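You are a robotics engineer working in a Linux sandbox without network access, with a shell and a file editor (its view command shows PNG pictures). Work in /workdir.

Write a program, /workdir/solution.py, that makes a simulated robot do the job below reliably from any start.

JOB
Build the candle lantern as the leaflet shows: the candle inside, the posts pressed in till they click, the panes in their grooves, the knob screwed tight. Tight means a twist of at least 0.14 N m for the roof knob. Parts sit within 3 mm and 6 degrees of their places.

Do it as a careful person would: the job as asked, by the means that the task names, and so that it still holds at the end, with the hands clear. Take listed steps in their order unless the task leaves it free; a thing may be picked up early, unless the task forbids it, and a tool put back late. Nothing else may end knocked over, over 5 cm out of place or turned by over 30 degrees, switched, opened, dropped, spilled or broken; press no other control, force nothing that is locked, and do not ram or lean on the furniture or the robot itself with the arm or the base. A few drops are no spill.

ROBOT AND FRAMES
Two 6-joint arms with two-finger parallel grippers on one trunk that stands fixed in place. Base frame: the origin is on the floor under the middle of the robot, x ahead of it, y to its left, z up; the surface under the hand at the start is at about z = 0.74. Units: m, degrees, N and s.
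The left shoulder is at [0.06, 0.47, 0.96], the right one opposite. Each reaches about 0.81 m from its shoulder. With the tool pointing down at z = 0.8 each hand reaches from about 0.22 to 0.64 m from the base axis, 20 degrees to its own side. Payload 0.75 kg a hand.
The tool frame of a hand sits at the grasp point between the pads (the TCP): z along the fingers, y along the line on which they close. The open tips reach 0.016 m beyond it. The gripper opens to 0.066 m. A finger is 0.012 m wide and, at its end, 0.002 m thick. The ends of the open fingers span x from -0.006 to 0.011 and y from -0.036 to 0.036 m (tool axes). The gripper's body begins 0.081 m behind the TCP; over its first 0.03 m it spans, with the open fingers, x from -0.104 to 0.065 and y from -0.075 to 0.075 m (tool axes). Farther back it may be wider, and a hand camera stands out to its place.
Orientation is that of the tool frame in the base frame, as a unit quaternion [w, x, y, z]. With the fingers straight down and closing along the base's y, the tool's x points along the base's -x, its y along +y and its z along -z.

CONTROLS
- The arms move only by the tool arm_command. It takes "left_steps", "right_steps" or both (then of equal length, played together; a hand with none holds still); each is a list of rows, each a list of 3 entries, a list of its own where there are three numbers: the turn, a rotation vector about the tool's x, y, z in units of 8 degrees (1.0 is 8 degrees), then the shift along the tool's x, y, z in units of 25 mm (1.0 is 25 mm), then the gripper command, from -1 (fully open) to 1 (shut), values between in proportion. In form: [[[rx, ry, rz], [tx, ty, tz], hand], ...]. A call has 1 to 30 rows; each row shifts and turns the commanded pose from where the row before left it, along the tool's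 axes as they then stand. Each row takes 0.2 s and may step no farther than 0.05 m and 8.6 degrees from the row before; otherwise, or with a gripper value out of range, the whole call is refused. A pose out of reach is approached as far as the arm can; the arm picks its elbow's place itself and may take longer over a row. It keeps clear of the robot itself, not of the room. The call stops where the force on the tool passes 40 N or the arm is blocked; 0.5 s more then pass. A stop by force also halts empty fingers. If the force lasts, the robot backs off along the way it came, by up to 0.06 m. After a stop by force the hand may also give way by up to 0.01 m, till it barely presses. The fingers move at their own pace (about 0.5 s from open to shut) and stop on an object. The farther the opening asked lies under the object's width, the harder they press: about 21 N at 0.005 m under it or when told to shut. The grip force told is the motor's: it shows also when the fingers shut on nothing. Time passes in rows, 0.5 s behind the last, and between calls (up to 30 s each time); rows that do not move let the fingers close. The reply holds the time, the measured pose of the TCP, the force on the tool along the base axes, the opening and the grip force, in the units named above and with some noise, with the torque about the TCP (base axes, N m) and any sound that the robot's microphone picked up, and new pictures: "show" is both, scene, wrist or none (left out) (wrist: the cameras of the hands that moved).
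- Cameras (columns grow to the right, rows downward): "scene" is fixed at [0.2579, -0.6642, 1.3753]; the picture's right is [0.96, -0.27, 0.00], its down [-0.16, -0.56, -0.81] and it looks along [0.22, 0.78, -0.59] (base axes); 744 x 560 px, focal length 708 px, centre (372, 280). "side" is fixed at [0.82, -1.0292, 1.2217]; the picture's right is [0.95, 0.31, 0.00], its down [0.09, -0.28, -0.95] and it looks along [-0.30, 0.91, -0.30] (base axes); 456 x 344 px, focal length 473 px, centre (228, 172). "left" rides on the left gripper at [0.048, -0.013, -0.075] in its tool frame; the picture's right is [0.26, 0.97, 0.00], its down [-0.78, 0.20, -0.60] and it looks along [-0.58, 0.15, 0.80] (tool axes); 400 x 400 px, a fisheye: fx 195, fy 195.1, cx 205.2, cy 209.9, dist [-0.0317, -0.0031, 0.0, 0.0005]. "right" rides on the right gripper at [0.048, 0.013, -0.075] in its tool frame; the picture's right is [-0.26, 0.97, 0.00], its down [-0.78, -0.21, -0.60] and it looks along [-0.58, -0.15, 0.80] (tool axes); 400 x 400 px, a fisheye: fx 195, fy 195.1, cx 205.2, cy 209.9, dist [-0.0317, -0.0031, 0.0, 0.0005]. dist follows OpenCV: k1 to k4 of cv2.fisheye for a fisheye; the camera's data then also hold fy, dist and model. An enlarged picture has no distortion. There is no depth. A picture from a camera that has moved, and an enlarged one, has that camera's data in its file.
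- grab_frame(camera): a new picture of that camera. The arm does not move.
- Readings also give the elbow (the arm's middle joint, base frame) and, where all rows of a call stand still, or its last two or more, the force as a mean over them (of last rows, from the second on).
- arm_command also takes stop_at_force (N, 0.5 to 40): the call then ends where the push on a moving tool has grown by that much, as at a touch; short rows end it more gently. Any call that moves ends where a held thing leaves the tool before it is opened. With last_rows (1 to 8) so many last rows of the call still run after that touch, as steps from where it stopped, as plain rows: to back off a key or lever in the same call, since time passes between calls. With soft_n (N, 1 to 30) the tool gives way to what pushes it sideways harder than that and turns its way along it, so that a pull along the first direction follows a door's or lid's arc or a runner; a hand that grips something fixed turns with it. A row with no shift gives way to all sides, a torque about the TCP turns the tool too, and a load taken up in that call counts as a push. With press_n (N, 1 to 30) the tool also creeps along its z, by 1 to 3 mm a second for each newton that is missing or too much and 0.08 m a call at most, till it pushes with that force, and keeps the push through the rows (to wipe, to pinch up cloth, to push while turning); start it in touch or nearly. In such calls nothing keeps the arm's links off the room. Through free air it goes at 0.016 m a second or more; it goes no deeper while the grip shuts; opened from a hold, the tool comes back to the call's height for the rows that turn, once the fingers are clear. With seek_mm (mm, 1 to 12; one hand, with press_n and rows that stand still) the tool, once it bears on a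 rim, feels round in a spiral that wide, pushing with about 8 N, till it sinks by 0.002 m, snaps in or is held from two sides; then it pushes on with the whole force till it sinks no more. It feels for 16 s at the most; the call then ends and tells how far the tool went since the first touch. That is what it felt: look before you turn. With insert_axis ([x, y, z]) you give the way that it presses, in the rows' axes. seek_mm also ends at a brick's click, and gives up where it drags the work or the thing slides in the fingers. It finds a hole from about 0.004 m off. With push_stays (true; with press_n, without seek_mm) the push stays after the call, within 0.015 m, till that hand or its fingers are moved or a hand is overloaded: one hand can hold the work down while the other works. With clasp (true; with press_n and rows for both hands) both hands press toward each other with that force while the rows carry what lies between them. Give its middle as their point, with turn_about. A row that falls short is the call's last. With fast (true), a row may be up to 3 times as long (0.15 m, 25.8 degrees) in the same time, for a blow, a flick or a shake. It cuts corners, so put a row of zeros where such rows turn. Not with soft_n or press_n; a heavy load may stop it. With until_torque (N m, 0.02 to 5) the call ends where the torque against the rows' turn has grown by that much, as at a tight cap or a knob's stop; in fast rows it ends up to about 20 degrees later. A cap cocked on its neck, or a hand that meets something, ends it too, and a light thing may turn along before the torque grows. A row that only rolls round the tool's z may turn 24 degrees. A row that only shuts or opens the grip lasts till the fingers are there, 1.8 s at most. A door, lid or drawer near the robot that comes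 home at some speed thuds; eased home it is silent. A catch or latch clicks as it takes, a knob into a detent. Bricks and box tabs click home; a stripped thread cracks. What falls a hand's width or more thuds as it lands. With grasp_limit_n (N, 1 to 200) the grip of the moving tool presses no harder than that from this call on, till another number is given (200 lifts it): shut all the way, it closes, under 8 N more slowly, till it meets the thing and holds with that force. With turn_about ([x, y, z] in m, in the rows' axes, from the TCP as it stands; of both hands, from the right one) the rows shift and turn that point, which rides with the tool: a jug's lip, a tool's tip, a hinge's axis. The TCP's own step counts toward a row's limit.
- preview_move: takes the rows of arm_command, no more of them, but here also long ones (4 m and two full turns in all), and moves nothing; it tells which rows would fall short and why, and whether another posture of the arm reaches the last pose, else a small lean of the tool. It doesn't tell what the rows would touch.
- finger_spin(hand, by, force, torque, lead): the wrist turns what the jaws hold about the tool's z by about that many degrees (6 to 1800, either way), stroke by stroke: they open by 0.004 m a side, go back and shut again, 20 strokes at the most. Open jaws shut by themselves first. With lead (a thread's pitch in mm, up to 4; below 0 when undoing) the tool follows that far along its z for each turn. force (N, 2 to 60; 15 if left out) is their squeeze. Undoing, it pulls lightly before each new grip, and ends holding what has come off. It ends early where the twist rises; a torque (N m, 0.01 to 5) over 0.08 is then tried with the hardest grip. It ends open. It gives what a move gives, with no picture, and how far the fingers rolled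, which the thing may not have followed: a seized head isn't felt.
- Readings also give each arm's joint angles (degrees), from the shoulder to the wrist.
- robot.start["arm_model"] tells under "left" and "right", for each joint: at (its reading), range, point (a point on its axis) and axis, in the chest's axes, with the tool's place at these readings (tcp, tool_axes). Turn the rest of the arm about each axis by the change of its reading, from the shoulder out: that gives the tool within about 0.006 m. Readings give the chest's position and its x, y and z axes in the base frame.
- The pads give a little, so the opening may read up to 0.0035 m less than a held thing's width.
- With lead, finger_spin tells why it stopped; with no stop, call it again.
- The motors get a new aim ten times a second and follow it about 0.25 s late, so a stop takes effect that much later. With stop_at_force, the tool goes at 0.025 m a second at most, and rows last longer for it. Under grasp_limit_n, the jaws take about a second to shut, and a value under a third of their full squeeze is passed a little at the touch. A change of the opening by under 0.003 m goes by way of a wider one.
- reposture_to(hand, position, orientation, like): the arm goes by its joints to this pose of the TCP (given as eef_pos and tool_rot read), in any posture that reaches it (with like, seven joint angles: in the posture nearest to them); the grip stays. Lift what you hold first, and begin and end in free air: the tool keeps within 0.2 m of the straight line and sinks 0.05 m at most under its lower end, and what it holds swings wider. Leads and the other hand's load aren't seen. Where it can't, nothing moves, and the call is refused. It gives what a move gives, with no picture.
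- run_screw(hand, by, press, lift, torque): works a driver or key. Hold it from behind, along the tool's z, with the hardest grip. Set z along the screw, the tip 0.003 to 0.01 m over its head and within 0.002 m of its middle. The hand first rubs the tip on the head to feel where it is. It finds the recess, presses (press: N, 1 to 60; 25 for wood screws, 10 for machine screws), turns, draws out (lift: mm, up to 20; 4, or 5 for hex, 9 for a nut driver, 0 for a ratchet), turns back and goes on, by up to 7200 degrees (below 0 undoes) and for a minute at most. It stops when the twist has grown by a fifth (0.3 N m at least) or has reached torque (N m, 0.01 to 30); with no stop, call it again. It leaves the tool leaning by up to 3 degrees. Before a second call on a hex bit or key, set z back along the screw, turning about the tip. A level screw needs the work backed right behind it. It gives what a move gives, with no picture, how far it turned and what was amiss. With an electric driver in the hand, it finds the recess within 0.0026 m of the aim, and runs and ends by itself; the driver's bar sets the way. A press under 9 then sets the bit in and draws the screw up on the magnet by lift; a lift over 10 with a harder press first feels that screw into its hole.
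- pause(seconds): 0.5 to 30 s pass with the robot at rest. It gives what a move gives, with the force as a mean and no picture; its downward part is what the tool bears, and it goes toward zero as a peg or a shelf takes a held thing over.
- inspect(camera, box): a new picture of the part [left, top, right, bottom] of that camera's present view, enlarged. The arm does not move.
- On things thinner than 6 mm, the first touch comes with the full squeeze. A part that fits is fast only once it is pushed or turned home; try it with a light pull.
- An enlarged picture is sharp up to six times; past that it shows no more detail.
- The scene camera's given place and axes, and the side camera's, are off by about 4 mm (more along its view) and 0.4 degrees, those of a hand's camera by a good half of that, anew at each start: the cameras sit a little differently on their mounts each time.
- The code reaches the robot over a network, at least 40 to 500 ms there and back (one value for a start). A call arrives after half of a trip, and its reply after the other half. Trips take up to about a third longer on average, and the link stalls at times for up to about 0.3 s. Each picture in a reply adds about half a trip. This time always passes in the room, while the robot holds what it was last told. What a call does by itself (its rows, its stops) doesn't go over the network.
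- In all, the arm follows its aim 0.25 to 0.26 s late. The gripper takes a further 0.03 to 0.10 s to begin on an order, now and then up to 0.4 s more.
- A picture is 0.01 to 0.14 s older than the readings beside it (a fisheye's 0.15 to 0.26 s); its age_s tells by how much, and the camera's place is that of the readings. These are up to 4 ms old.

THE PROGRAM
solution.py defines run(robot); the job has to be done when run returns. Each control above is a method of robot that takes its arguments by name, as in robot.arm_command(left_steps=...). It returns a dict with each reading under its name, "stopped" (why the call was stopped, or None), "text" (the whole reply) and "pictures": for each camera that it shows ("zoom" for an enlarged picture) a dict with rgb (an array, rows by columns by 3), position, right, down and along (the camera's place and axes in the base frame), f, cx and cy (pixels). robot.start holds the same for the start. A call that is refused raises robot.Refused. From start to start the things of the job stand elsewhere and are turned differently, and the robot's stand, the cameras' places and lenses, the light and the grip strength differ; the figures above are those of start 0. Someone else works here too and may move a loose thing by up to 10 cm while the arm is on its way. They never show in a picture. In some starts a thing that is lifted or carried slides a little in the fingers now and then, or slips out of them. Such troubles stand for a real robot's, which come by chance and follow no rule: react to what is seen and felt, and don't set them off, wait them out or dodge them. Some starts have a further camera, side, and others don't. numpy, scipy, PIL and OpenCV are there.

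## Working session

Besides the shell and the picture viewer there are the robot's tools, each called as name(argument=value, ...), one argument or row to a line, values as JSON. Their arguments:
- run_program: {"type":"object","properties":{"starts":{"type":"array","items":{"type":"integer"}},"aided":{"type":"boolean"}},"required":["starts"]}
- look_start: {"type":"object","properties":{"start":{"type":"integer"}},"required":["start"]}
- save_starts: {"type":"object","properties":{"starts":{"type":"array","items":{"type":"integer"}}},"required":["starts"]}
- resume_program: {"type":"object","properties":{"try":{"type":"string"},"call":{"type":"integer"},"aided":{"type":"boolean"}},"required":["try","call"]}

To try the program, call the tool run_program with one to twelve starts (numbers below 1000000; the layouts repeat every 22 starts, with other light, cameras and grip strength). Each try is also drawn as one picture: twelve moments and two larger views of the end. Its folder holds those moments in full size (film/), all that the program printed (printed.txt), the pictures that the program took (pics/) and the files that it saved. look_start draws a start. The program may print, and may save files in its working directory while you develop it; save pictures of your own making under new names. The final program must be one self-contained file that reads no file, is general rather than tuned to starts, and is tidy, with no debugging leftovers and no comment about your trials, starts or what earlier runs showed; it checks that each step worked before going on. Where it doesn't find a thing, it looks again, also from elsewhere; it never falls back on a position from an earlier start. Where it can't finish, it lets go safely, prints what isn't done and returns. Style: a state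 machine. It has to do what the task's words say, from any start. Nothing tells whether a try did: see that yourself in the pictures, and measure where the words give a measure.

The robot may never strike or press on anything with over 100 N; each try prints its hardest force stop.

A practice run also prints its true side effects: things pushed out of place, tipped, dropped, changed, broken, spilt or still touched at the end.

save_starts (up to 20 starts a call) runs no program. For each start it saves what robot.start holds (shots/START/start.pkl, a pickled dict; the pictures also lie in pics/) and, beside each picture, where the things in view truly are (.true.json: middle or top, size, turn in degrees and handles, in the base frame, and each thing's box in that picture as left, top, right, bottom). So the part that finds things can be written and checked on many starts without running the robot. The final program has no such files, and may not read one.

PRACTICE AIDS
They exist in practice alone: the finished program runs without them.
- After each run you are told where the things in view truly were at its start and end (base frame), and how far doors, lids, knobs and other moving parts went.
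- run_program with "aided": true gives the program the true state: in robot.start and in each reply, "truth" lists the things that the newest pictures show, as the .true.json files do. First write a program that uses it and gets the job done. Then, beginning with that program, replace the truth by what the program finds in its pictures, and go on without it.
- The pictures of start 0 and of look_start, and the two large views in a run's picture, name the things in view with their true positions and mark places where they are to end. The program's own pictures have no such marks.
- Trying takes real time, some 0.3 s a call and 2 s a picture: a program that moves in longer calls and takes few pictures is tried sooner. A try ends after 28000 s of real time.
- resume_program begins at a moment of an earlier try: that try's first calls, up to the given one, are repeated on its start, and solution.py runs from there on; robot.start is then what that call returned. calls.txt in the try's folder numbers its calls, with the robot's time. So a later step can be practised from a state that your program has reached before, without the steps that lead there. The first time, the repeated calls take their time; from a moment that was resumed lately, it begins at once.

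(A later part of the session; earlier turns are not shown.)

```bash
cd /workdir && cat src/60_plan.py
```

```text
# ---------------------------------------------------------------- grasps and paths

class Grip:
    """How a part is held and set in (mm, degrees, N).

    width: across the pads; height: of the pinch on the part; depth: of the pinch along the fingers from the TCP;
    folds: the part's symmetry about its axis; play: how much wider the fingers open; sink: how far the part slides
    into its seat, under that push; spots: where it may be pinched, the deeper the better; twists: of the pads against
    its faces; lead: how far ahead of the spot leaning fingers stand, so that their low corners lie on it.
    """

    def __init__(self, width, height, depth, folds, play, sink=0, push=0, spots=((0, 0, 0),), twists=(0,), steepest=40,
                 lead=0):
        self.width, self.height, self.depth, self.sink = width * MM, height * MM, depth * MM, sink * MM
        self.push, self.lead = push, lead * MM
        self.turns = np.arange(folds) * 2 * math.pi / folds
        self.pitches = np.arange(0, steepest + 1, 10) * DEG
        self.ways = [pose(np.array(spot) * MM, rot_z(twist * DEG)) for spot in spots for twist in twists]
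        self.opening = min(FULL_OPENING, self.width + play * MM)

    def holds(self, opening):
        return max(0.8 * MM, self.width - 4.5 * MM) < opening < self.width + 3 * MM

    def tool(self, pitch, way):
        """The tool's pose in the part's frame."""
        corner = max(0.0, self.depth - 0.009) * math.sin(pitch)
        reach = self.depth + max(0.0, pitch - 40 * DEG) * 0.015
        ahead = self.lead if pitch else 0.0
        return way @ pose((ahead, 0, self.height + corner), pointing(0, pitch)) @ pose((0, 0, -reach))


ROUND = 18
EASE = 10 * DEG
GRIPS = {
    "socket": Grip(46, 12.5, 12, ROUND, play=14, sink=RECESS_DEPTH, push=6),
    "candle": Grip(39, 37, 2, ROUND, play=18, sink=13, push=6, steepest=50),
    "post": Grip(18, 72, 2, 4, play=12, sink=TENON, push=14),
    "pane": Grip(3, 72, 2, 2, play=15, sink=POST_TOP, push=5, spots=((2, 0, 0), (11, 0, 4), (11, 0, 8), (11, 0, 12))),
    "frame": Grip(22, 7.5, 11, 4, play=14, sink=9, push=8, spots=((0, -44, 0), (0, 44, 0))),
    "roof": Grip(34, 46, 8, 4, play=18, sink=SPIGOT, push=7, twists=(0, 45)),
    "knob": Grip(26.6, 14.5, 8, ROUND, play=16, sink=12, push=4, steepest=50),
}
HANDLES = {
    "base": Grip(42.3, 20.5, 16, 4, play=12, push=6, spots=((0, -44.85, 0), (0, 44.85, 0)), lead=5),
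    "post": Grip(18, 56, 2, 4, play=12, steepest=20),
    "pane": Grip(3, 56, 6, 2, play=13),
}


class Carry:
    """A planned move of a part: the arm, the tool's pose in the part's frame, and where the part is to go."""

    def __init__(self, merit, thing, grip, arm, pitch, grasp, goal):
        self.merit, self.thing, self.grip = merit, thing, grip
        self.arm, self.pitch, self.grasp, self.goal = arm, pitch, grasp, goal


def spun(T, angle):
    return T @ pose(R=rot_z(angle))


def best_stance(arm, tools, rise, opening, obstacles, above=0.0):
    """Of the tool poses, the one with the most reach to spare and room around it, up to rise above it.

    Returns its merit, from 0 to 1, and its number, or None if none has a merit above the given one.
    """
    ranked = []
    for k, T in enumerate(tools):
        slack = min(arm.slack(T), arm.slack(lifted(T, rise)))
        if slack > 0:
            sideways = abs(arm.joints(T)[5]) / math.pi
            ranked.append((min(1.0, 0.3 + slack / (28 * DEG)) * (1 - 0.25 * sideways ** 2), k))
    best = None
    for ease, k in sorted(ranked, reverse=True):
        room = 1.0
        for height in (0.0, 0.025, 0.06):
            if ease * room > above:
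                hand = arm.hand_solids(lifted(tools[k], height), opening)
                room = min(room, (clearance(hand[:2], obstacles) + 0.001) / 0.012,
                           (min(clearance(hand[2:], obstacles), room_clearance(hand[2:])) - 0.003) / 0.016)
        if ease * room > above:
            above, best = ease * room, (ease * room, k)
    return best


def plan_carry(world, arms, thing, goals, sink=0.0, pitches=None, beside=(), drag=False):
    """The best way to take the thing to one of the goals; beside are things that the fingers may come near.

    With drag, the thing is a handle: it keeps its turn, and what it stands in comes along.
    """
    grip = (HANDLES if drag else GRIPS)[thing.kind]
    here = world.solids([thing, *beside])
    there = world.solids([*world.members(thing.root), *beside]) if drag else here
    best = None
    for pitch in grip.pitches if pitches is None else pitches:
        for arm in arms:
            for way in grip.ways:
                liking = (1 - 0.5 * pitch - 10 * way[0, 3]) * (1 - 30 * way[2, 3])
                liking *= 0.75 ** thing.failures.count((arm, pitch))
                tool = grip.tool(pitch, way)
                grasps = [spun(np.eye(4), angle) @ tool for angle in grip.turns]
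                for choice in np.arange(len(grasps)).reshape((-1, 1) if drag else (1, -1)):
                    floor = (best.merit if best else 0.03) / liking
                    take = best_stance(arm, [thing.T @ grasps[k] for k in choice], 0.03, grip.opening, here, floor)
                    if take is None:
                        continue
                    ends = [spun(goal, angle) for goal in goals for angle in grip.turns[choice]]
                    leave = best_stance(arm, [end @ tool for end in ends], sink + 0.02, grip.opening, there, floor)
                    if leave is not None:
                        k = choice[take[1]]
                        best = Carry(min(take[0], leave[0]) * liking, thing, grip, arm, pitch, grasps[k],
                                     spun(ends[leave[1]], -grip.turns[k]))
    return best


def within_reach(arm, T, ease=0.0):
    """T, drawn toward the shoulder as far as the arm needs, and so far again that its elbow has that ease."""
    for _ in range(60):
        q = arm.joints(T)
        if q[2] > JOINT_LOW[2] + ease and q[1] < JOINT_HIGH[1]:
            break
        T = shifted(T, unit((arm.shoulder[:3, 3] - T[:3, 3]) * (1, 1, 0)) * 0.004)
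    return T


def plan_path(world, arm, goal, pace):
    """Joint angles that lead up, over and down to goal, no higher than the things in the way demand."""
    start = arm.tool
    held = [thing for thing in world.things if thing.root.parent is arm]
    obstacles = world.solids(held)

    def room(T):
        bodies = arm.hand_solids(T, arm.asked if not held else arm.opening)
        bodies += [(thing.shape, T @ inv(start) @ thing.T) for thing in held]
        return min(clearance(bodies, obstacles), room_clearance(bodies))

    ample = 0.048 if held and arm.held.kind in ("candle", "post", "pane") else 0.03
    needed = min(ample, 0.9 * max(room(start), 0.01), 0.9 * max(room(goal), 0.01))
    best = None
    for height in np.arange(min(start[2, 3], goal[2, 3]), 1.13, 0.025):
        up, down = (within_reach(arm, lifted(T, max(0.0, height - T[2, 3])), EASE) for T in (start, goal))
        first, last = arm.joints(up), arm.joints(down)
        count = 1 + int(max(norm(up[:3, 3] - down[:3, 3]) / pace, np.abs(last - first).max() / (4 * pace)))
        shares = (1 - np.cos(np.linspace(0, math.pi, count + 3)[1:])) / 4 + np.linspace(0, 0.5, count + 3)[1:]
        over = [first + (last - first) * share for share in shares]
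        spare = 1.0
        for q, share in zip(over, shares):
            far = min(share, 1 - share) * norm(up[:3, 3] - down[:3, 3])
            spare = min(spare, room(arm.tool_at(q)) - min(ample, needed + 0.3 * far))
            if spare < (best[0] if best else -1.0):
                break
        else:
            best = (spare, arm.line(start, up, pace) + over + arm.line(down, goal, 0.6 * pace))
            if spare >= 0:
                break
    return best[1] if best else arm.line(start, goal, 0.6 * pace)


# ---------------------------------------------------------------- laying out the work

SHOULDERS = np.array([[0.06, 0.47], [0.06, -0.47]])
UPRIGHT_REACH = 0.551
RACK_SHIFT, RACK_TURN = 0.037, 21 * DEG
ASIDE_COSTS = {"socket": 1.0, "candle": 1.2, "knob": 0.7, "frame": 2.2, "roof": 3.5}
HAUL_COST, RIGHT_HAND_COST, BARRED = 1.3, 3.0, 100.0


class Haul:
    """A way (x, y, yaw) on which to drag a thing over the table, and the parts that stand on it."""

    def __init__(self, thing, way, blockers, cost):
        self.thing, self.way, self.blockers, self.cost = thing, way, blockers, cost
        self.stays = np.allclose(way[0], way[-1])
        self.goal = on_table(way[-1])
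        self.carry = None


def footprint(thing):
    return apply(thing.T, np.vstack([thing.shape.points[::4], thing.shape.corners]))[:, :2]


def gaps(places, shape, thing):
    if np.linalg.norm(places[..., :2] - thing.T[:2, 3], axis=-1).min() > shape.radius + thing.shape.radius + 0.04:
        return np.full(places.shape[:-1], 0.04)
    return box_distances(places, shape, footprint(thing)).min(-1)


def edge_spare(world, places, shape):
    """How far the shape at each place keeps from the table's near edge."""
    hx, hy, _ = shape.corners.max(0)
    return places[..., 0] - hx * np.abs(np.cos(places[..., 2])) - hy * np.abs(np.sin(places[..., 2])) - world.edge


def wrist_distance(centres, yaws):
    """How far from the left shoulder the wrist is when a pane that stands so is held with a fair lean."""
    lean = 0.085 * np.stack([np.cos(yaws), np.sin(yaws)], axis=-1)
    return np.minimum(*(np.linalg.norm(centres + side * lean - SHOULDERS[0], axis=-1) for side in (-1, 1)))


def reach_cost(spare, ample):
    return np.maximum(ample - spare, 0) / 0.016 + np.maximum(0.004 - spare, 0) / 0.002


def site_costs(world, places, leeway=0.0):
    """How hard it is for the arms to build with the base at each place."""
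    xy, yaw = places[..., :2], places[..., 2]
    left, right = (np.linalg.norm(xy - shoulder, axis=-1) for shoulder in SHOULDERS)
    spare = [UPRIGHT_REACH - np.minimum(left, right), 0.695 - right, edge_spare(world, places, SHAPES["base"]) + 0.024]
    for a in yaw + np.arange(4).reshape(-1, *[1] * yaw.ndim) * math.pi / 2:
        spare.append(0.57 - wrist_distance(xy + POST_SPAN * MM * np.stack([np.sin(a), -np.cos(a)], axis=-1), a))
    return reach_cost(np.min(spare, axis=0) + leeway, 0.028) + RIGHT_HAND_COST * (left > UPRIGHT_REACH + leeway)


def ranked_hauls(world, thing, ends, bows, costs, room):
    """The cheapest hauls along bowed ways to those ends. The first end is where the thing stands."""
    start = place_of(thing.T)
    share = np.linspace(0, 1, 9)[:, None, None]
    across = (ends - start)[:, [1, 0, 2]] * (1, -1, 0) * bows[:, None]
    ways = (start + (ends - start) * share + across * 4 * share * (1 - share)).transpose(1, 0, 2)
    moves = np.arange(len(ends)) > 0
    costs = costs + moves * (HAUL_COST + np.abs(bows) + 3 * np.linalg.norm((ends - start) * (1, 1, 0.1), axis=1))
    costs += BARRED * (moves & (np.linalg.norm((ends - start) * (1, 1, 0.09), axis=1) < 0.016))
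    blocked = {}
    for other in world.roots():
        if other is not thing:
            near = gaps(ways, thing.shape, other)
            blocked[other] = moves & ((near.min(1) < np.minimum(0.012, near[:, 0] - 0.002)) | (near[:, -1] < room))
            costs += np.where(blocked[other], ASIDE_COSTS.get(other.kind, BARRED),
                              moves * np.maximum(2.2 * room - near[:, -1], 0) * 15)
    return [Haul(thing, ways[k], [other for other in blocked if blocked[other][k]], costs[k])
            for k in np.argsort(costs)[:30] if k == 0 or costs[k] < BARRED]


def base_hauls(world):
    """Ways to sites where a hand, best the left one, can stand upright over the lantern and both hands reach it."""
    base = world.one("base")
    start = place_of(base.T)
    grid = np.array(np.meshgrid(np.arange(0.31, 0.48, 0.01), np.arange(-0.09, 0.16, 0.01),
                                start[2] + np.arange(-45, 46, 15) * DEG, np.arange(-0.3, 0.31, 0.15))).reshape(4, -1).T
    costs = site_costs(world, grid[:, :3])
    easy = (costs < 1) | ((costs >= RIGHT_HAND_COST) & (costs < RIGHT_HAND_COST + 1))
    grid = np.vstack([np.r_[start, 0], grid[easy]])
    costs = site_costs(world, grid[:, :3], leeway=0.007 * (np.arange(len(grid)) == 0))
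    return ranked_hauls(world, base, grid[:, :3], grid[:, 3], costs, 0.017)


def rack_ends(world, rack, shifts, turns):
    """Where the rack stands, and places that it may take: those so shifted and turned from its home."""
    start, home = place_of(rack.T), place_of(rack.home)
    ends = np.array([(x, y, turn_) for x, y in shifts for turn_ in turns]) + home
    ends[:, 2] = start[2] + wrap(ends[:, 2] - start[2])
    return np.vstack([start, ends[edge_spare(world, ends, rack.shape) > -0.012]]), home


def pane_rack_hauls(world):
    """Ways that bring the farthest pane in the rack within the left arm's reach."""
    rack = world.one("pane rack")
    steps = np.arange(-0.036, 0.037, 0.006)
    ends, home = rack_ends(world, rack, [(x, y) for x in steps for y in steps if math.hypot(x, y) < RACK_SHIFT],
                           np.linspace(-RACK_TURN, RACK_TURN, 15))
    across = np.stack([-np.sin(ends[:, 2]), np.cos(ends[:, 2])], axis=-1)
    spare = np.min([np.ones(len(ends))] + [0.592 - wrist_distance(ends[:, :2] + across * pane.local[1, 3], ends[:, 2])
                                           for pane in world.children(rack)], axis=0)
    strays = np.square(np.c_[ends[:, :2] - home[:2], wrap(ends[:, 2] - home[2])] / (RACK_SHIFT, RACK_SHIFT, RACK_TURN))
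    costs = reach_cost(spare, 0.024) + 0.3 * strays.sum(1)
    return ranked_hauls(world, rack, ends, np.zeros(len(ends)), costs, 0.005)


def post_rack_hauls(world):
    """Shifts of the post rack, ranked by how well they make room for the base and the pane rack."""
    rack, base = world.one("post rack"), world.one("base")
    if apart(rack.T, rack.home) > RACK_SHIFT / 2:
        return []
    shifts = [RACK_SHIFT * np.array([math.cos(a), math.sin(a)]) for a in np.arange(12) * math.pi / 6]
    ends, _ = rack_ends(world, rack, shifts, [0.0])
    hauls = ranked_hauls(world, rack, ends, np.zeros(len(ends)), np.zeros(len(ends)), 0.008)
    before, least = (rack.T, base.T), math.inf
    for haul in hauls:
        if haul.cost + HAUL_COST < least:
            rack.put(haul.goal)
            site = base_hauls(world)[0]
            base.put(site.goal)
            haul.cost += site.cost + pane_rack_hauls(world)[0].cost
            least = min(least, haul.cost)
            rack.put(before[0])
            base.put(before[1])
        else:
            haul.cost = math.inf
    return sorted(hauls, key=lambda haul: haul.cost)


def pull_share(arm, way):
    """How much of the way leads toward the shoulder. The soft arm pulls far better than it pushes sideways."""
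    steps = np.diff(way[:, :2], axis=0)
    inward = sum(step @ unit(arm.shoulder[:2, 3] - place) for step, place in zip(steps, way[:, :2]))
    return inward / max(0.05, np.linalg.norm(steps, axis=1).sum())


def plan_haul(world, arms, hauls):
    """The first of the hauls for which a hand finds a good hold; None if staying is better."""
    for haul in hauls:
        if haul.stays:
            break
        thing = haul.thing
        move = haul.goal @ inv(thing.T)
        carries = [plan_carry(world, [arm], handle, [move @ handle.T], beside=haul.blockers, drag=True)
                   for arm in arms for handle in ([thing] if thing.kind == "base" else world.children(thing))]
        haul.carry = max((carry for carry in carries if carry and carry.merit > 0.15), default=None,
                         key=lambda carry: carry.merit + (thing.kind == "base") * 1.5 * pull_share(carry.arm, haul.way))
        if haul.carry:
            return haul
    return None


def free_spots(world, thing, kept=None):
    """Poses on bare table with finger room for the thing, off the way of a haul that is to be kept free."""
    half = thing.shape.corners[:, :2].max()
    places = np.array(np.meshgrid(np.arange(world.edge + 0.012 + half, 0.64, 0.02), np.arange(half - 0.26, 0.45, 0.02),
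                                  [yaw_of(thing.T)])).reshape(3, -1).T
    others = [other for other in world.roots() if other is not thing]
    free = np.all([gaps(places, thing.shape, other) > 0.02 for other in others], axis=0)
    free &= box_distances(places, thing.shape, world.clutter).min(-1, initial=1.0) > 0.025
    ways = [(other.shape, place_of(other.T)[None]) for other in others]
    for shape, way in ways + ([(kept.thing.shape, kept.way)] if kept else []):
        free &= box_distances(way, shape, places).min(0) > half + 0.03
    return [on_table(place) for place in places[free]]


def plan_relay(world, arms, thing, spots):
    """A carry to one of the spots, the earlier in the list the better."""
    best = None
    for arm in arms:
        near = [T for T in spots if apart(T, arm.shoulder) < 0.68]
        for first in range(0, min(len(near), 60), 6):
            carry = plan_carry(world, [arm], thing, near[first:first + 6])
            if carry and (best is None or carry.merit > best.merit + 0.05):
                best = carry
            if carry and carry.merit > 0.5 - first / 60:
                break
    return best


def awkwardness(arms, T, site, room):
    """How far a spot lies out of easy reach, too near to the table's edge, or within that room round the site."""
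    far = min(apart(T, arm.shoulder) for arm in arms)
    return max(0.0, far - 0.56) + max(0.0, room - apart(T, site)) + max(0.0, 0.29 - T[0, 3])


def plan_aside(world, arms, thing, kept):
    """A carry out of the way of a haul, to a free spot nearby from which the thing can be taken again later."""
    site = kept.goal if kept.thing.kind == "base" else world.one("base").T
    room = 0.0 if thing.kind in ("socket", "candle") else 0.18
    spots = free_spots(world, thing, kept)
    spots.sort(key=lambda T: apart(T, thing.T) + 3 * awkwardness(arms, T, site, room))
    return plan_relay(world, arms, thing, spots)


def plan_handover(world, arms, thing, taker):
    """A carry to a free spot where the taker gets a better hold of the thing."""
    base = world.one("base")
    spots = sorted((T for T in free_spots(world, thing) if apart(T, thing.T) > 0.03),
                   key=lambda T: apart(T, thing.T) + 3 * max(0.0, 0.17 - apart(T, base.T)))
    for reach in (0.56, 0.67):
        carry = plan_relay(world, arms, thing, [T for T in spots if 0.25 < apart(T, taker.shoulder) < reach])
        if carry:
            return carry
    return None


def plan_righting(world, arms, thing):
    """A carry that turns a toppled part about the line of the pads and lets it go where it will come to stand.

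    One that stands on its head is laid on its side first; one that lies awkwardly is first laid down elsewhere.
    """
    grip, obstacles, site, tilt = GRIPS[thing.kind], world.solids([thing]), world.one("base").T, thing.shape.tilt
    pinch, rest = apply(thing.shape.stance, (0, 0, grip.height)), math.pi / 2 * (tilt > 2)
    spots = sorted(free_spots(world, thing), key=lambda T: apart(T, thing.T) + 3 * awkwardness(arms, T, site, 0.17))
    best = Carry(0.01, thing, grip, None, None, None, None)
    for (left, liking), arm, lean, roll in itertools.product(
            ((rest, 1.0), (rest + 10 * DEG, 0.9), (rest + 20 * DEG, 0.6), (tilt, 0.1)),
            arms, np.arange(-40, 51, 10) * DEG, (0, math.pi)):
        grasp = pose(pinch, pointing(0, -lean) @ rot_z(roll)) @ pose((0, 0, -max(grip.depth + 0.002, 0.020 - pinch[2])))
        take = abs(tilt - lean - left) < 52 * DEG and best_stance(arm, [thing.T @ grasp], 0.03, grip.opening, obstacles)
        stance = SHAPES[thing.kind].toppled(left).stance @ inv(thing.shape.stance)
        near = [T for T in spots if take and (left < 0.5 or 0.3 < apart(T, arm.shoulder) < 0.5)]
        for first in range(0, len(near), 20):
            share = liking * (1 - first / 300) * 0.75 ** thing.failures.count((arm, lean))
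            ends = [upright(*T[:3, 3], arm.heading_to(T[:3, 3]) + way * DEG) @ stance
                    for T in near[first:first + 20:2] for way in (0, -25, 25, -50, 50)]
            if take[0] * share <= best.merit:
                break
            leave = best_stance(arm, [end @ grasp for end in ends], 0.02, grip.opening, obstacles, best.merit / share)
            if leave:
                best = Carry(min(take[0], leave[0]) * share, thing, grip, arm, lean, grasp, ends[leave[1]])
    return best if best.arm else None
```

```bash
cd /workdir && ls -t dev | head -40 && cat dev/p3.py && cat src/90_machine.py
```

```text
p3.py
p2.py
p1.py
n1.py
ds8.py
ds7.py
ds6.py
ds5.py
ds4.py
ds3.py
ds2.py
ds1.py
o3.py
harness.py
c1.py
o2.py
b1.py
unused.py
h3.py
s6.py
y4.py
o1.py
s5.py
s4.py
sheet.py
k5.py
y3.py
k4.py
k3.py
k2.py
dv.py
k1.py
c2.py
s3.py
e45.py
e44.py
d4.py
e43.py
h2.py
s2.py
exec(open('/workdir/dev/h2.py').read().split("if __name__")[0])
for r in sorted(glob.glob('runs/04[689]_*')+glob.glob('runs/05*')):
    R=os.path.basename(r);ns=sorted(int(re.findall(r'\d+',f)[-1]) for f in glob.glob(r+'/state_*'))
    if not ns: continue
    out=[]
    for kind in('post rack','pane rack'):
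        w0=state(R,ns[0]);h=w0.world.one(kind).T;ds=[apart(state(R,n).world.one(kind).T,h) for n in ns[1:]] if apart(state(R,ns[-1]).world.one(kind).T,h)>.025 else None
        if ds: out.append(f"{kind} first {next(d for d in ds if d>.015)*1e3:.0f} end {ds[-1]*1e3:.0f} turn {wrap(yaw_of(state(R,ns[-1]).world.one(kind).T)-yaw_of(h))/DEG:.0f}")
    if out: print(R,*out)


# ---------------------------------------------------------------- the job

SEATED = np.r_[2 * MM, 2 * MM, 2 * MM, 3 * DEG, 3 * DEG, 3 * DEG]
ON_STUD = np.r_[0.5 * MM, 0.5 * MM, 5 * MM, 0.5 * DEG, 0.5 * DEG, 0.1 * DEG]
BESIDE = {"socket": ("base",), "candle": ("base", "socket"), "frame": ("post", "pane"), "roof": ("frame", "knob"),
          "knob": ("roof",)}
HAULS = {"socket": {"post rack": post_rack_hauls, "base": base_hauls}, "pane": {"pane rack": pane_rack_hauls}}
RACK_SINKS = {"post rack": TENON * MM, "pane rack": 0.018}
ROLL_RANGE = 160 * DEG
TIGHT = 0.2


class Seat:
    """A place in the lantern, in the base's frame (mm), and the part that sits in it."""

    def __init__(self, kind, x, y, z, quarter=0):
        self.kind, self.local, self.part = kind, upright(x * MM, y * MM, z * MM, quarter * math.pi / 2), None


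def lantern_seats():
    top = BASE_TOP + POST_TOP
    return [Seat("socket", 0, 0, BASE_TOP - RECESS_DEPTH), Seat("candle", 0, 0, BASE_TOP - RECESS_DEPTH + SOCKET_FLOOR),
            *(Seat("post", sx * POST_SPAN, sy * POST_SPAN, BASE_TOP) for sx, sy in CORNERS),
            *(Seat("pane", x * POST_SPAN, y * POST_SPAN, BASE_TOP, x) for x, y in ((0, 1), (1, 0), (0, -1), (-1, 0))),
            Seat("frame", 0, 0, top), Seat("roof", 0, 0, top + FRAME_TOP - SPIGOT),
            Seat("knob", 0, 0, top + FRAME_TOP - SPIGOT + CHIMNEY_TOP)]


class Job:
    """A carry under way. Its goal rides with the holder, if it has one; it fills the seat, if it has one."""

    def __init__(self, carry, holder=None, sink=0.0, seat=None):
        self.carry, self.arm, self.thing = carry, carry.arm, carry.thing
        self.holder, self.sink, self.seat = holder, sink, seat
        self.local = inv(holder.T) @ carry.goal if holder else carry.goal
        self.origin = (self.thing.parent, self.thing.local)
        self.tries = self.setbacks = self.slides = 0
        self.threading = False

    def turn_back(self):
        """Makes the place that the part came from its goal."""
        self.holder, self.local = self.origin
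        self.sink = RACK_SINKS.get(self.holder.kind, self.sink) if self.holder else 0.0
        self.seat, self.tries, self.threading = None, 0, False

    @property
    def goal(self):
        return self.holder.T @ self.local if self.holder else self.local

    @property
    def covers(self):
        """Whether the held part hides its seat from the hand's camera."""
        return self.seat is not None and self.seat.kind == "roof"

    @property
    def height(self):
        return self.thing.T[2, 3] - self.goal[2, 3]

    def tool(self, height):
        """The tool's pose that holds the part so high over its goal. From the third try on it feels round it."""
        aside = 0.0 if self.tries < 2 else 2.2 * MM if self.thing.kind in ("frame", "roof") else 1.2 * MM
        way = self.tries * 137 * DEG
        return shifted(self.goal, (aside * math.cos(way), aside * math.sin(way), height)) @ inv(self.thing.local)


class Builder(Worker):
    """The state machine. Each state is a method that returns the name of the next."""

    def __init__(self, robot):
        super().__init__(robot)
        self.seats = lantern_seats()
        self.job = self.haul = None
        self.record = self.attempts = 0

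    def work(self, state="survey"):
        while state:
            dev_state(self, state)  #D
            try:
                state = getattr(self, state)()
            except Trouble as trouble:
                print(f"{state}: {trouble}")
                self.troubles += 1
                state = ("report" if state == "clear" else "clear" if state == "give_up"
                         else "recover" if self.troubles < 7 else "give_up")

    @property
    def base(self):
        return self.world.one("base")

    def open_seats(self):
        """The empty seats of the step that is due, the farthest from the left shoulder first."""
        empty = [seat for seat in self.seats if seat.part is None]
        return sorted((seat for seat in empty if seat.kind == empty[0].kind),
                      key=lambda seat: -apart(self.base.T @ seat.local, self.arms[0].shoulder))

    def beside(self, kind):
        """The parts of the lantern that the fingers may come near when they set in a part of that kind."""
        return [thing for thing in self.world.members(self.base) if thing.kind in BESIDE.get(kind, ())]

    def spare_parts(self, kind):
        """The parts of a kind that are not yet built in, the nearest to the left shoulder first."""
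        used = [seat.part for seat in self.seats]
        return sorted((thing for thing in self.world.all(kind) if thing not in used),
                      key=lambda thing: apart(thing.T, self.arms[0].shoulder))

    # -- looking

    def survey(self):
        """Looks over the table with all the cameras, from many places."""
        world = self.world
        fixed = [self.scene_view(), self.overview()]
        self.review(fixed, fixed)
        views = self.map_table(fixed, [view for arm in reversed(self.arms) for view in self.survey_views(arm)])
        for arm in self.arms: print(arm.name, (arm.flaws / np.r_[[DEG] * 6, [MM] * 3, [DEG] * 3, [MM] * 3, [DEG] * 3]).round(1))  #D
        world.edge = near_edge(views, world)
        world.clutter = find_clutter(views, world)
        for thing in world.roots():
            thing.home = thing.T
        return "recover" if world.lost() else "decide"

    def recover(self):
        """Draws the hands back, looks where everything is now, and goes on from there."""
        job = self.job
        for arm in self.arms:
            self.back_off(arm)
        if self.world.edge is None:
            return "survey"
        if job and job.arm.held and job.threading and self.roof_hangs():
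            return "carry"
        if job and not job.arm.held and not (job.seat and job.seat.part):
            job.thing.lose(job.origin, (job.holder, job.local))
            job.thing.failures.append((job.arm, job.carry.pitch))
        goal = job and job.goal
        self.audit()
        if not (job and job.arm.held):
            return "decide"
        job.setbacks, job.threading = job.setbacks + 1, False
        outdated = apart(goal, job.goal) > 0.02 or job.seat not in (None, *self.open_seats())
        if outdated or job.tries >= 8 or job.setbacks == 3:
            job.turn_back()
        return "carry"

    def audit(self):
        """Looks round the table and at the roof or the part just set in, and empties its seat if it is not in it."""
        views = self.look_round()
        self.review(views[::2], views)
        for seat in self.seats:
            part, doubted = seat.part, seat.kind == "roof" or self.job and self.job.seat is seat
            if part and doubted and seat.kind != "post" and not self.base.lost:
                fit = seek(views, self.world, part, part.T)
                if fit.count > 40 and not sits(fit, part.T):
                    print(f"audit: the {part.kind} is out of its seat")
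                    seat.part = None
                    part.lose((part.parent, part.local))
                    find(views[::2], views, self.world, part)
        if self.base.lost or self.world.lost() and self.troubles < 3:
            raise Trouble("not found: " + ", ".join(thing.kind for thing in self.world.lost()))

    def examine(self):
        """Looks closely at a round part that has fallen. If it does not stand, it is to be set upright."""
        world = self.world
        thing = next(thing for thing in world.roots() if thing.unsure or thing.shape.tilt)
        arm = min(self.arms, key=lambda arm: apart(thing.T, arm.shoulder))
        views = self.close_views(arm, thing)
        find_stance(views, world, thing)
        for view in views: overlay(view, [(alone(thing), thing.T)], "stance")  #D
        if not thing.shape.tilt:
            return "decide"
        carry = plan_righting(world, self.arms, thing)
        if carry is None and thing.kind == "knob":
            carry = plan_handover(world, self.arms, thing, arm)
        if carry is None:
            raise Trouble(f"no way found to set the {thing.kind} upright")
        self.job = Job(carry)
        return "fetch"

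    # -- choosing

    def decide(self):
        self.job, seats = None, self.open_seats()
        filled = sum(seat.part is not None for seat in self.seats)
        if filled > self.record:
            self.record, self.attempts, self.troubles = filled, 0, 0
        self.attempts += 1
        if self.attempts > 20:
            return "give_up"
        if not seats:
            return "inspect"
        if any(thing.unsure or thing.shape.tilt for thing in self.world.roots()):
            return "examine"
        self.haul = self.due_haul(seats[0].kind)
        if self.haul and not self.haul.blockers:
            return "drag"
        carry = self.haul and plan_aside(self.world, self.arms, self.haul.blockers[0], self.haul)
        self.job = Job(carry) if carry else self.due_job(seats)
        if self.job is None:
            raise Trouble(f"no way found to go on with the {seats[0].kind}")
        return "sight" if self.job.covers and self.job.thing.parent is None else "fetch"

    def due_haul(self, step):
        for kind, planner in HAULS.get(step, {}).items():
            haul = self.world.one(kind).hauled < 5 and plan_haul(self.world, self.arms, planner(self.world))
            if haul:
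                return haul
        return None

    def screwing_arms(self, goal):
        """The arms that can stand upright over the knob's place; at first only those that do so with ease."""
        point = apply(goal, (0, 0, GRIPS["knob"].height + GRIPS["knob"].depth + 0.03))
        slacks = [arm.slack(pose(point, pointing(arm.heading_to(point)))) for arm in self.arms]
        least = np.clip(max(slacks) / 2, 0, 10 * DEG) if self.attempts < 5 else 0
        return [arm for arm, slack in zip(self.arms, slacks) if slack > least]

    def due_job(self, seats):
        """A carry into one of the seats, or else to a spot on the table from where that will be possible."""
        kind, base = seats[0].kind, self.base
        grip, arms, pitches = GRIPS[kind], self.arms, None
        if kind == "knob":
            arms, pitches = self.screwing_arms(base.T @ seats[0].local), [0.0]
        parts, beside, best = self.spare_parts(kind), self.beside(kind), None
        for seat in seats:
            for part in parts:
                carry = plan_carry(self.world, arms, part, [base.T @ seat.local], grip.sink, pitches, beside)
                if carry and (best is None or carry.merit > best.carry.merit):
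                    best = Job(carry, base, grip.sink, seat)
                if best and best.carry.merit > 0.25:
                    return best
        loose = parts and kind in ASIDE_COSTS and parts[0].parent is None
        if loose and arms and (best is None or kind == "knob" and self.attempts < 4):
            taker = min(arms, key=lambda arm: apart(parts[0].T, arm.shoulder))
            carry = plan_handover(self.world, self.arms, parts[0], taker)
            return Job(carry) if carry else best
        return best

    # -- moving the base and the racks

    def drag(self):
        thing, carry, way = self.haul.thing, self.haul.carry, self.haul.way
        arm = carry.arm
        print("  drag", thing.kind, (way[-1] - way[0]) / (MM, MM, DEG), "merit", round(carry.merit, 2), arm.name, show(carry.grasp))  #D
        thing.hauled += 1
        self.pinch(carry)
        link = inv(thing.T) @ arm.tool
        length = np.linalg.norm(np.diff(way, axis=0) * (1, 1, 0.12), axis=1).sum()
        shares = np.linspace(0, 1, 2 + int(length / 0.011))[1:]
        places = np.array([np.interp(shares, np.linspace(0, 1, len(way)), column) for column in way.T]).T
        if thing.kind == "base":
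            places = np.vstack([places, way[-1] + 0.005 * unit((way[-1] - way[-2]) * (1, 1, 0))])
        try:
            lag = arm.haul([on_table(place) @ link for place in places], carry.grip.push)
        finally:
            thing.put(on_table(place_of(arm.tool @ inv(link))))
        self.withdraw(carry)
        self.track([arm.look()], thing)
        print("  dragged, off", (place_of(thing.T) - way[-1]) / (MM, MM, DEG))  #D
        if lag > 0.015:
            raise Trouble(f"the {thing.kind} did not follow")
        return "decide"

    # -- carrying a part

    def sight(self):
        """The part will hide its seat from the hand's camera, so the empty hand first looks from the same place."""
        job, arm = self.job, self.job.arm
        self.travel(arm, lifted(job.goal @ job.carry.grasp, job.sink + 0.01))
        self.track([arm.look()], job.holder)
        return "fetch"

    def fetch(self):
        job = self.job
        print("  plan", job.thing.kind, "seat" if job.seat else "table", round(job.carry.merit, 2), job.arm.name, show(job.thing.T @ job.carry.grasp), "->", show(job.goal @ job.carry.grasp))  #D
        if job.thing.kind == "knob" and job.thing.parent:
            self.pinch(job.carry)
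            return "screw"
        self.take(job.carry)
        self.rise(job.arm, 0.03, 0.005)
        self.check_hold(job.arm, self.hold_views(job.arm))
        if job.seat and job.thing.kind == "knob":
            job.local = spun(job.local, job.arm.joints(job.tool(0))[5] + ROLL_RANGE - 10 * DEG)
        return "carry"

    def carry(self):
        job = self.job
        self.retarget()
        self.travel(job.arm, within_reach(job.arm, job.tool(job.sink + 0.033)))
        return "align"

    def easiest(self, goals, least):
        """Of the goals, each a seat or None and a pose in the holder, the one that suits the present hold best."""
        job = self.job
        frame = job.holder.T if job.holder else np.eye(4)
        obstacles = self.world.solids([job.thing, *self.beside(job.thing.kind)])
        best = best_stance(job.arm, [frame @ local @ inv(job.thing.local) for _, local in goals], job.sink + 0.02,
                           job.carry.grip.opening, obstacles, least)
        print("  easiest", len(goals), best)  #D
        return best and goals[best[1]]

    def retarget(self):
        """Where the part has slid so that the hand no longer gets it to its goal, chooses another. True if so.

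        That is the same goal turned, another open seat, or else the place that the part came from.
        """
        job, turns = self.job, self.job.carry.grip.turns
        fresh, job.slides = len(job.arm.holds) - 1 > job.slides, len(job.arm.holds) - 1
        if not fresh or job.thing.shape.tilt or job.thing.kind == "knob" or self.easiest([(job.seat, job.local)], 0.2):
            return False
        seats = self.open_seats() if job.seat else []
        choice = self.easiest([(seat, spun(seat.local, angle)) for seat in seats for angle in turns], 0.1)
        if not choice:
            if job.seat:
                job.turn_back()
            choice = self.easiest([(None, spun(job.local, angle)) for angle in turns], 0.0)
        job.seat, job.local = choice or (None, job.local)
        return True

    def look_at_job(self):
        """Measures the held part and its holder in the same pictures. Gives how far that shifted the tool's goal.

        Near its stud the knob may catch the thread and draw the roof along, so the lantern is measured only before.
        """
        job, arm, thing = self.job, self.job.arm, self.job.thing
        before, views = job.tool(0), self.hold_views(arm)
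        self.check_grip(arm)
        if job.holder and not job.covers and not job.threading:
            self.track(views, job.holder)
            job.threading = thing.kind == "knob"
        fit = self.check_hold(arm, views)
        if job.seat and fit.support < 0.6 and fit.match < 0.45:
            raise Trouble(f"the {thing.kind} cannot be made out in the fingers")
        return apart(before @ thing.local, job.tool(0) @ thing.local)

    def hover(self, height, within, tries):
        """Brings the held part's lower end to rest that high over the mouth of its place. Gives the miss."""
        job = self.job
        end = apply(job.thing.local, (0, 0, -TENON * MM if job.thing.kind == "post" else 0))
        if job.height < job.sink + height - 3 * MM:
            self.rise(job.arm, job.sink + height - job.height, 0.005)
        return job.arm.settle(job.tool(job.sink + height), within, 2 * MM, end, tries)

    def align(self):
        """Looks and corrects in turn. Large corrections are made higher up, clear of the posts' pins."""
        job = self.job
        for look in range(5 if job.holder else 1):
            shift = self.look_at_job()
            if self.retarget():
                return "carry"
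            if look == 0 or look < 3 and shift > 2.5 * MM:
                self.hover(0.012, 1.5 * MM, 3)
                continue
            miss = self.hover(0.006, 0.5 * MM, 6)
            print("  aligned", round(shift * 1000, 2), (miss * 1000).round(2), "off", fmt(gap(job.goal, job.thing.T)))  #D
            if norm(miss * (1, 1, 0.5)) > 4 * MM:
                raise Trouble(f"the {job.thing.kind} does not come to rest over its place")
            if shift < 1.2 * MM:
                break
        return "insert"

    def lower(self, height, pace=0.003, push=None):
        """Lowers the held part to that height over its goal. Gives by how much it stayed above that."""
        job = self.job
        job.arm.glide(job.tool(height), pace, free=False, push=None if push is None else -UP * push)
        print("  lower %.1f push %s:" % (height * 1000, push), fmt(gap(job.goal, job.thing.T)), job.arm.force, round(job.arm.opening * 1000, 1))  #D
        return job.height - height

    def touch_down(self, push):
        """Pushes the part onto its goal and gives its height over it. One that has slid is lowered till it stops."""
        job = self.job
        self.lower(0.0, push=push)
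        for depth in np.arange(0.005, 0.026, 0.005) if job.slides else ():
            before = job.height
            self.lower(-depth, push=push)
            if before - job.height < 2 * MM:
                break
        return job.height

    def insert(self):
        job = self.job
        if job.holder is None:
            self.touch_down(4)
            return "release"
        ways = {"post": self.press_post, "pane": self.slide_pane, "knob": self.start_knob}
        if ways.get(job.seat and job.seat.kind, self.set_in)():
            return "screw" if job.seat and job.seat.kind == "knob" else "release"
        job.arm.glide(job.tool(job.sink + 0.012), 0.005, free=False)
        job.tries += 1
        print("retry:", job.thing.kind, job.tries)  #D
        if job.tries >= 8:
            raise Trouble(f"the {job.thing.kind} does not go in")
        return "align"

    def set_in(self):
        self.lower(0.0)
        return self.touch_down(min(8, self.job.carry.grip.push)) < min(3.5 * MM, 0.6 * self.job.sink)

    def press_post(self):
        """Presses till the click, but hard only while the tenon is in its hole; else the post swings in the fingers."""
        job, snaps = self.job, self.job.arm.snaps
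        if self.lower(0.003) > 0.004 and self.lower(0.003, push=6) > 0.004:
            return False
        for push in (job.carry.grip.push, 20, 26):
            self.lower(0.0, push=push)
            if job.arm.snaps > snaps or apart(job.thing.T, job.goal) > 2.5 * MM:
                break
        return job.arm.snaps > snaps

    def slide_pane(self):
        job = self.job
        if self.lower(job.sink - 0.011) > 0.005 and self.lower(job.sink - 0.011, push=3) > 0.005:
            return False
        self.look_at_job()
        off = gap(job.goal, job.thing.T)
        print("  entered", fmt(off))  #D
        if abs(off[1]) + 0.04 * abs(off[5]) > 0.005 or job.height > job.sink - 0.004:
            return False
        if self.lower(job.sink / 2, 0.006) > 0.008 or self.lower(0.002, 0.006) > 0.008:
            return False
        self.lower(0.0)
        return self.touch_down(job.carry.grip.push) < 0.008

    def start_knob(self):
        return self.lower(THREAD * MM, push=self.job.carry.grip.push) < 3.5 * MM

    def release(self):
        job, thing = self.job, self.job.thing
        self.check_grip(job.arm)
        thing.put(job.goal, job.holder)
        job.arm.held = None
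        if job.seat:
            job.seat.part = thing
        self.withdraw(job.carry)
        if thing.shape.tilt:
            thing.put(on_table((*apply(thing.T, thing.shape.middle)[:2], 0.0)))
            return "decide"
        view = job.arm.look()
        if job.holder is None:
            self.track([view], thing)
            return "decide"
        if not job.covers:
            self.track([view], job.holder, without=thing)
        fit = refine([view], alone(thing), thing.T, SEATED, self.world.solids([thing]))
        print("  seated", round(fit.support, 2), fit.count, fmt(gap(thing.T, fit.T)), "match", round(fit.match, 2))  #D
        if not sits(fit, thing.T):
            raise Trouble(f"the {thing.kind} does not sit right")
        return "decide"

    # -- the knob

    def roof_hangs(self):
        """Whether the held knob has drawn the roof up with it."""
        job, roof = self.job, self.world.one("roof")
        T = job.thing.T @ inv(lifted(job.goal, THREAD * MM)) @ roof.T
        fit = refine([job.arm.look()], alone(roof), T, ASKEW, self.world.solids([roof]))
        print("  hangs?", round(fit.support, 2), round(fit.match, 2), fit.count, fmt(gap(T, fit.T)))  #D
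        return fit.support > 0.7 and norm(gap(T, fit.T)[:3]) < 0.01

    def rest_knob(self, height):
        """From here on the knob rides on the roof's stud, that high over its seat."""
        job, knob = self.job, self.job.thing
        knob.put(lifted(job.goal, height), self.world.one("roof"))
        job.arm.held, job.origin = None, (knob.parent, knob.local)

    def bear_on_knob(self):
        """Grips the knob hard and presses it down, so that the roof stays in the frame while it is turned."""
        arm = self.job.arm
        arm.grip(0.0, grasp_limit_n=200)
        if not self.job.carry.grip.holds(arm.opening):
            raise Trouble("the fingers missed the knob")
        arm.glide(lifted(arm.tool, -1.5 * MM), free=False, push=-4 * UP)

    def regrip_knob(self):
        """Opens the fingers, turns the wrist back, looks how far down the knob is and centres the hand on it."""
        job, arm, knob = self.job, self.job.arm, self.job.thing
        arm.relax()
        arm.grip(job.carry.grip.opening)
        arm.roll(-ROLL_RANGE - arm.q[5], 23 * DEG, rests=1)
        view = arm.look()
        self.track([view], job.holder, without=knob)
        fit = refine([view], alone(knob), lifted(job.goal, job.height), ON_STUD, self.world.solids([knob]))
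        print("  knob", round(fit.support, 2), round(fit.match, 2), fit.count, fmt(gap(job.goal, fit.T)))  #D
        if fit.support < 0.5:
            raise Trouble("the knob is not on its stud")
        self.rest_knob(fit.T[2, 3] - job.goal[2, 3])
        goal = knob.T @ job.carry.grip.tool(0.0, np.eye(4))
        miss = arm.settle(spun(goal, arm.q[5] - arm.joints(goal)[5]), 0.8 * MM, 1.5 * MM, tries=3)
        print("  centred", (miss * 1000).round(1))  #D
        if norm(miss) > 8 * MM:
            raise Trouble("the hand does not get back onto the knob")

    def screw(self):
        job, arm = self.job, self.job.arm
        self.rest_knob(job.height)
        if norm(arm.tool[:2, 2]) > 5 * DEG:
            self.regrip_knob()
        for _ in range(14):
            self.bear_on_knob()
            pace = 5 if job.height < 2.6 * MM else 20
            snug = arm.roll(ROLL_RANGE - arm.q[5], pace * DEG, until_torque=0.1)
            print("  stroke", snug, "q5 %.0f" % (arm.q[5] / DEG), round(arm.twist, 2), arm.force, round(arm.opening * 1000, 1))  #D
            self.regrip_knob()
            if snug and job.height < 2.5 * MM:
                return "tighten"
        raise Trouble("the knob does not run down")

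    def tighten(self):
        """Turns on in small steps till the twist, less that of the idle wrist, shows the knob to be tight."""
        job, arm = self.job, self.job.arm

        def twists(count):
            for _ in range(count):
                arm.roll(1.5 * DEG, 2 * DEG, rests=3)
                yield arm.twist

        idle = np.mean(list(twists(5))[1:])
        self.bear_on_knob()
        felt = [0.0]
        for twist in twists(60):
            felt.append(twist - idle)
            if np.mean(felt[-2:]) > TIGHT or (len(felt) > 8 and min(felt[-7:]) > 0.16):
                job.seat.part = job.thing
                break
        print("  tighten idle", round(idle, 3), np.round(felt, 2).tolist())  #D
        self.withdraw(job.carry)
        if job.seat.part is None:
            raise Trouble("the knob does not come tight")
        return "decide"

    # -- the end

    def inspect(self):
        self.audit()
        return "decide" if self.open_seats() else "clear"

    def give_up(self):
        """Takes a part that a hand still holds back to where it came from."""
        job = self.job
        if job and job.arm.held:
            job.turn_back()
            self.travel(job.arm, within_reach(job.arm, job.tool(job.sink + 0.02)))
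            self.hover(0.006, 0.5 * MM, 6)
            self.touch_down(4)
            job.thing.put(job.goal, job.holder)
            self.withdraw(job.carry)
        return "clear"

    def clear(self):
        for arm in self.arms:
            if arm.asked < arm.opening:
                arm.grip(arm.opening + 0.012)
            self.back_off(arm)
            self.park(arm)
        return "report"

    def report(self):
        missing = [seat.kind for seat in self.seats if seat.part is None]
        print("not done: " + ", ".join(missing) if missing else "The lantern is built.")
        return None


def run(robot):
    Builder(robot).work()
```

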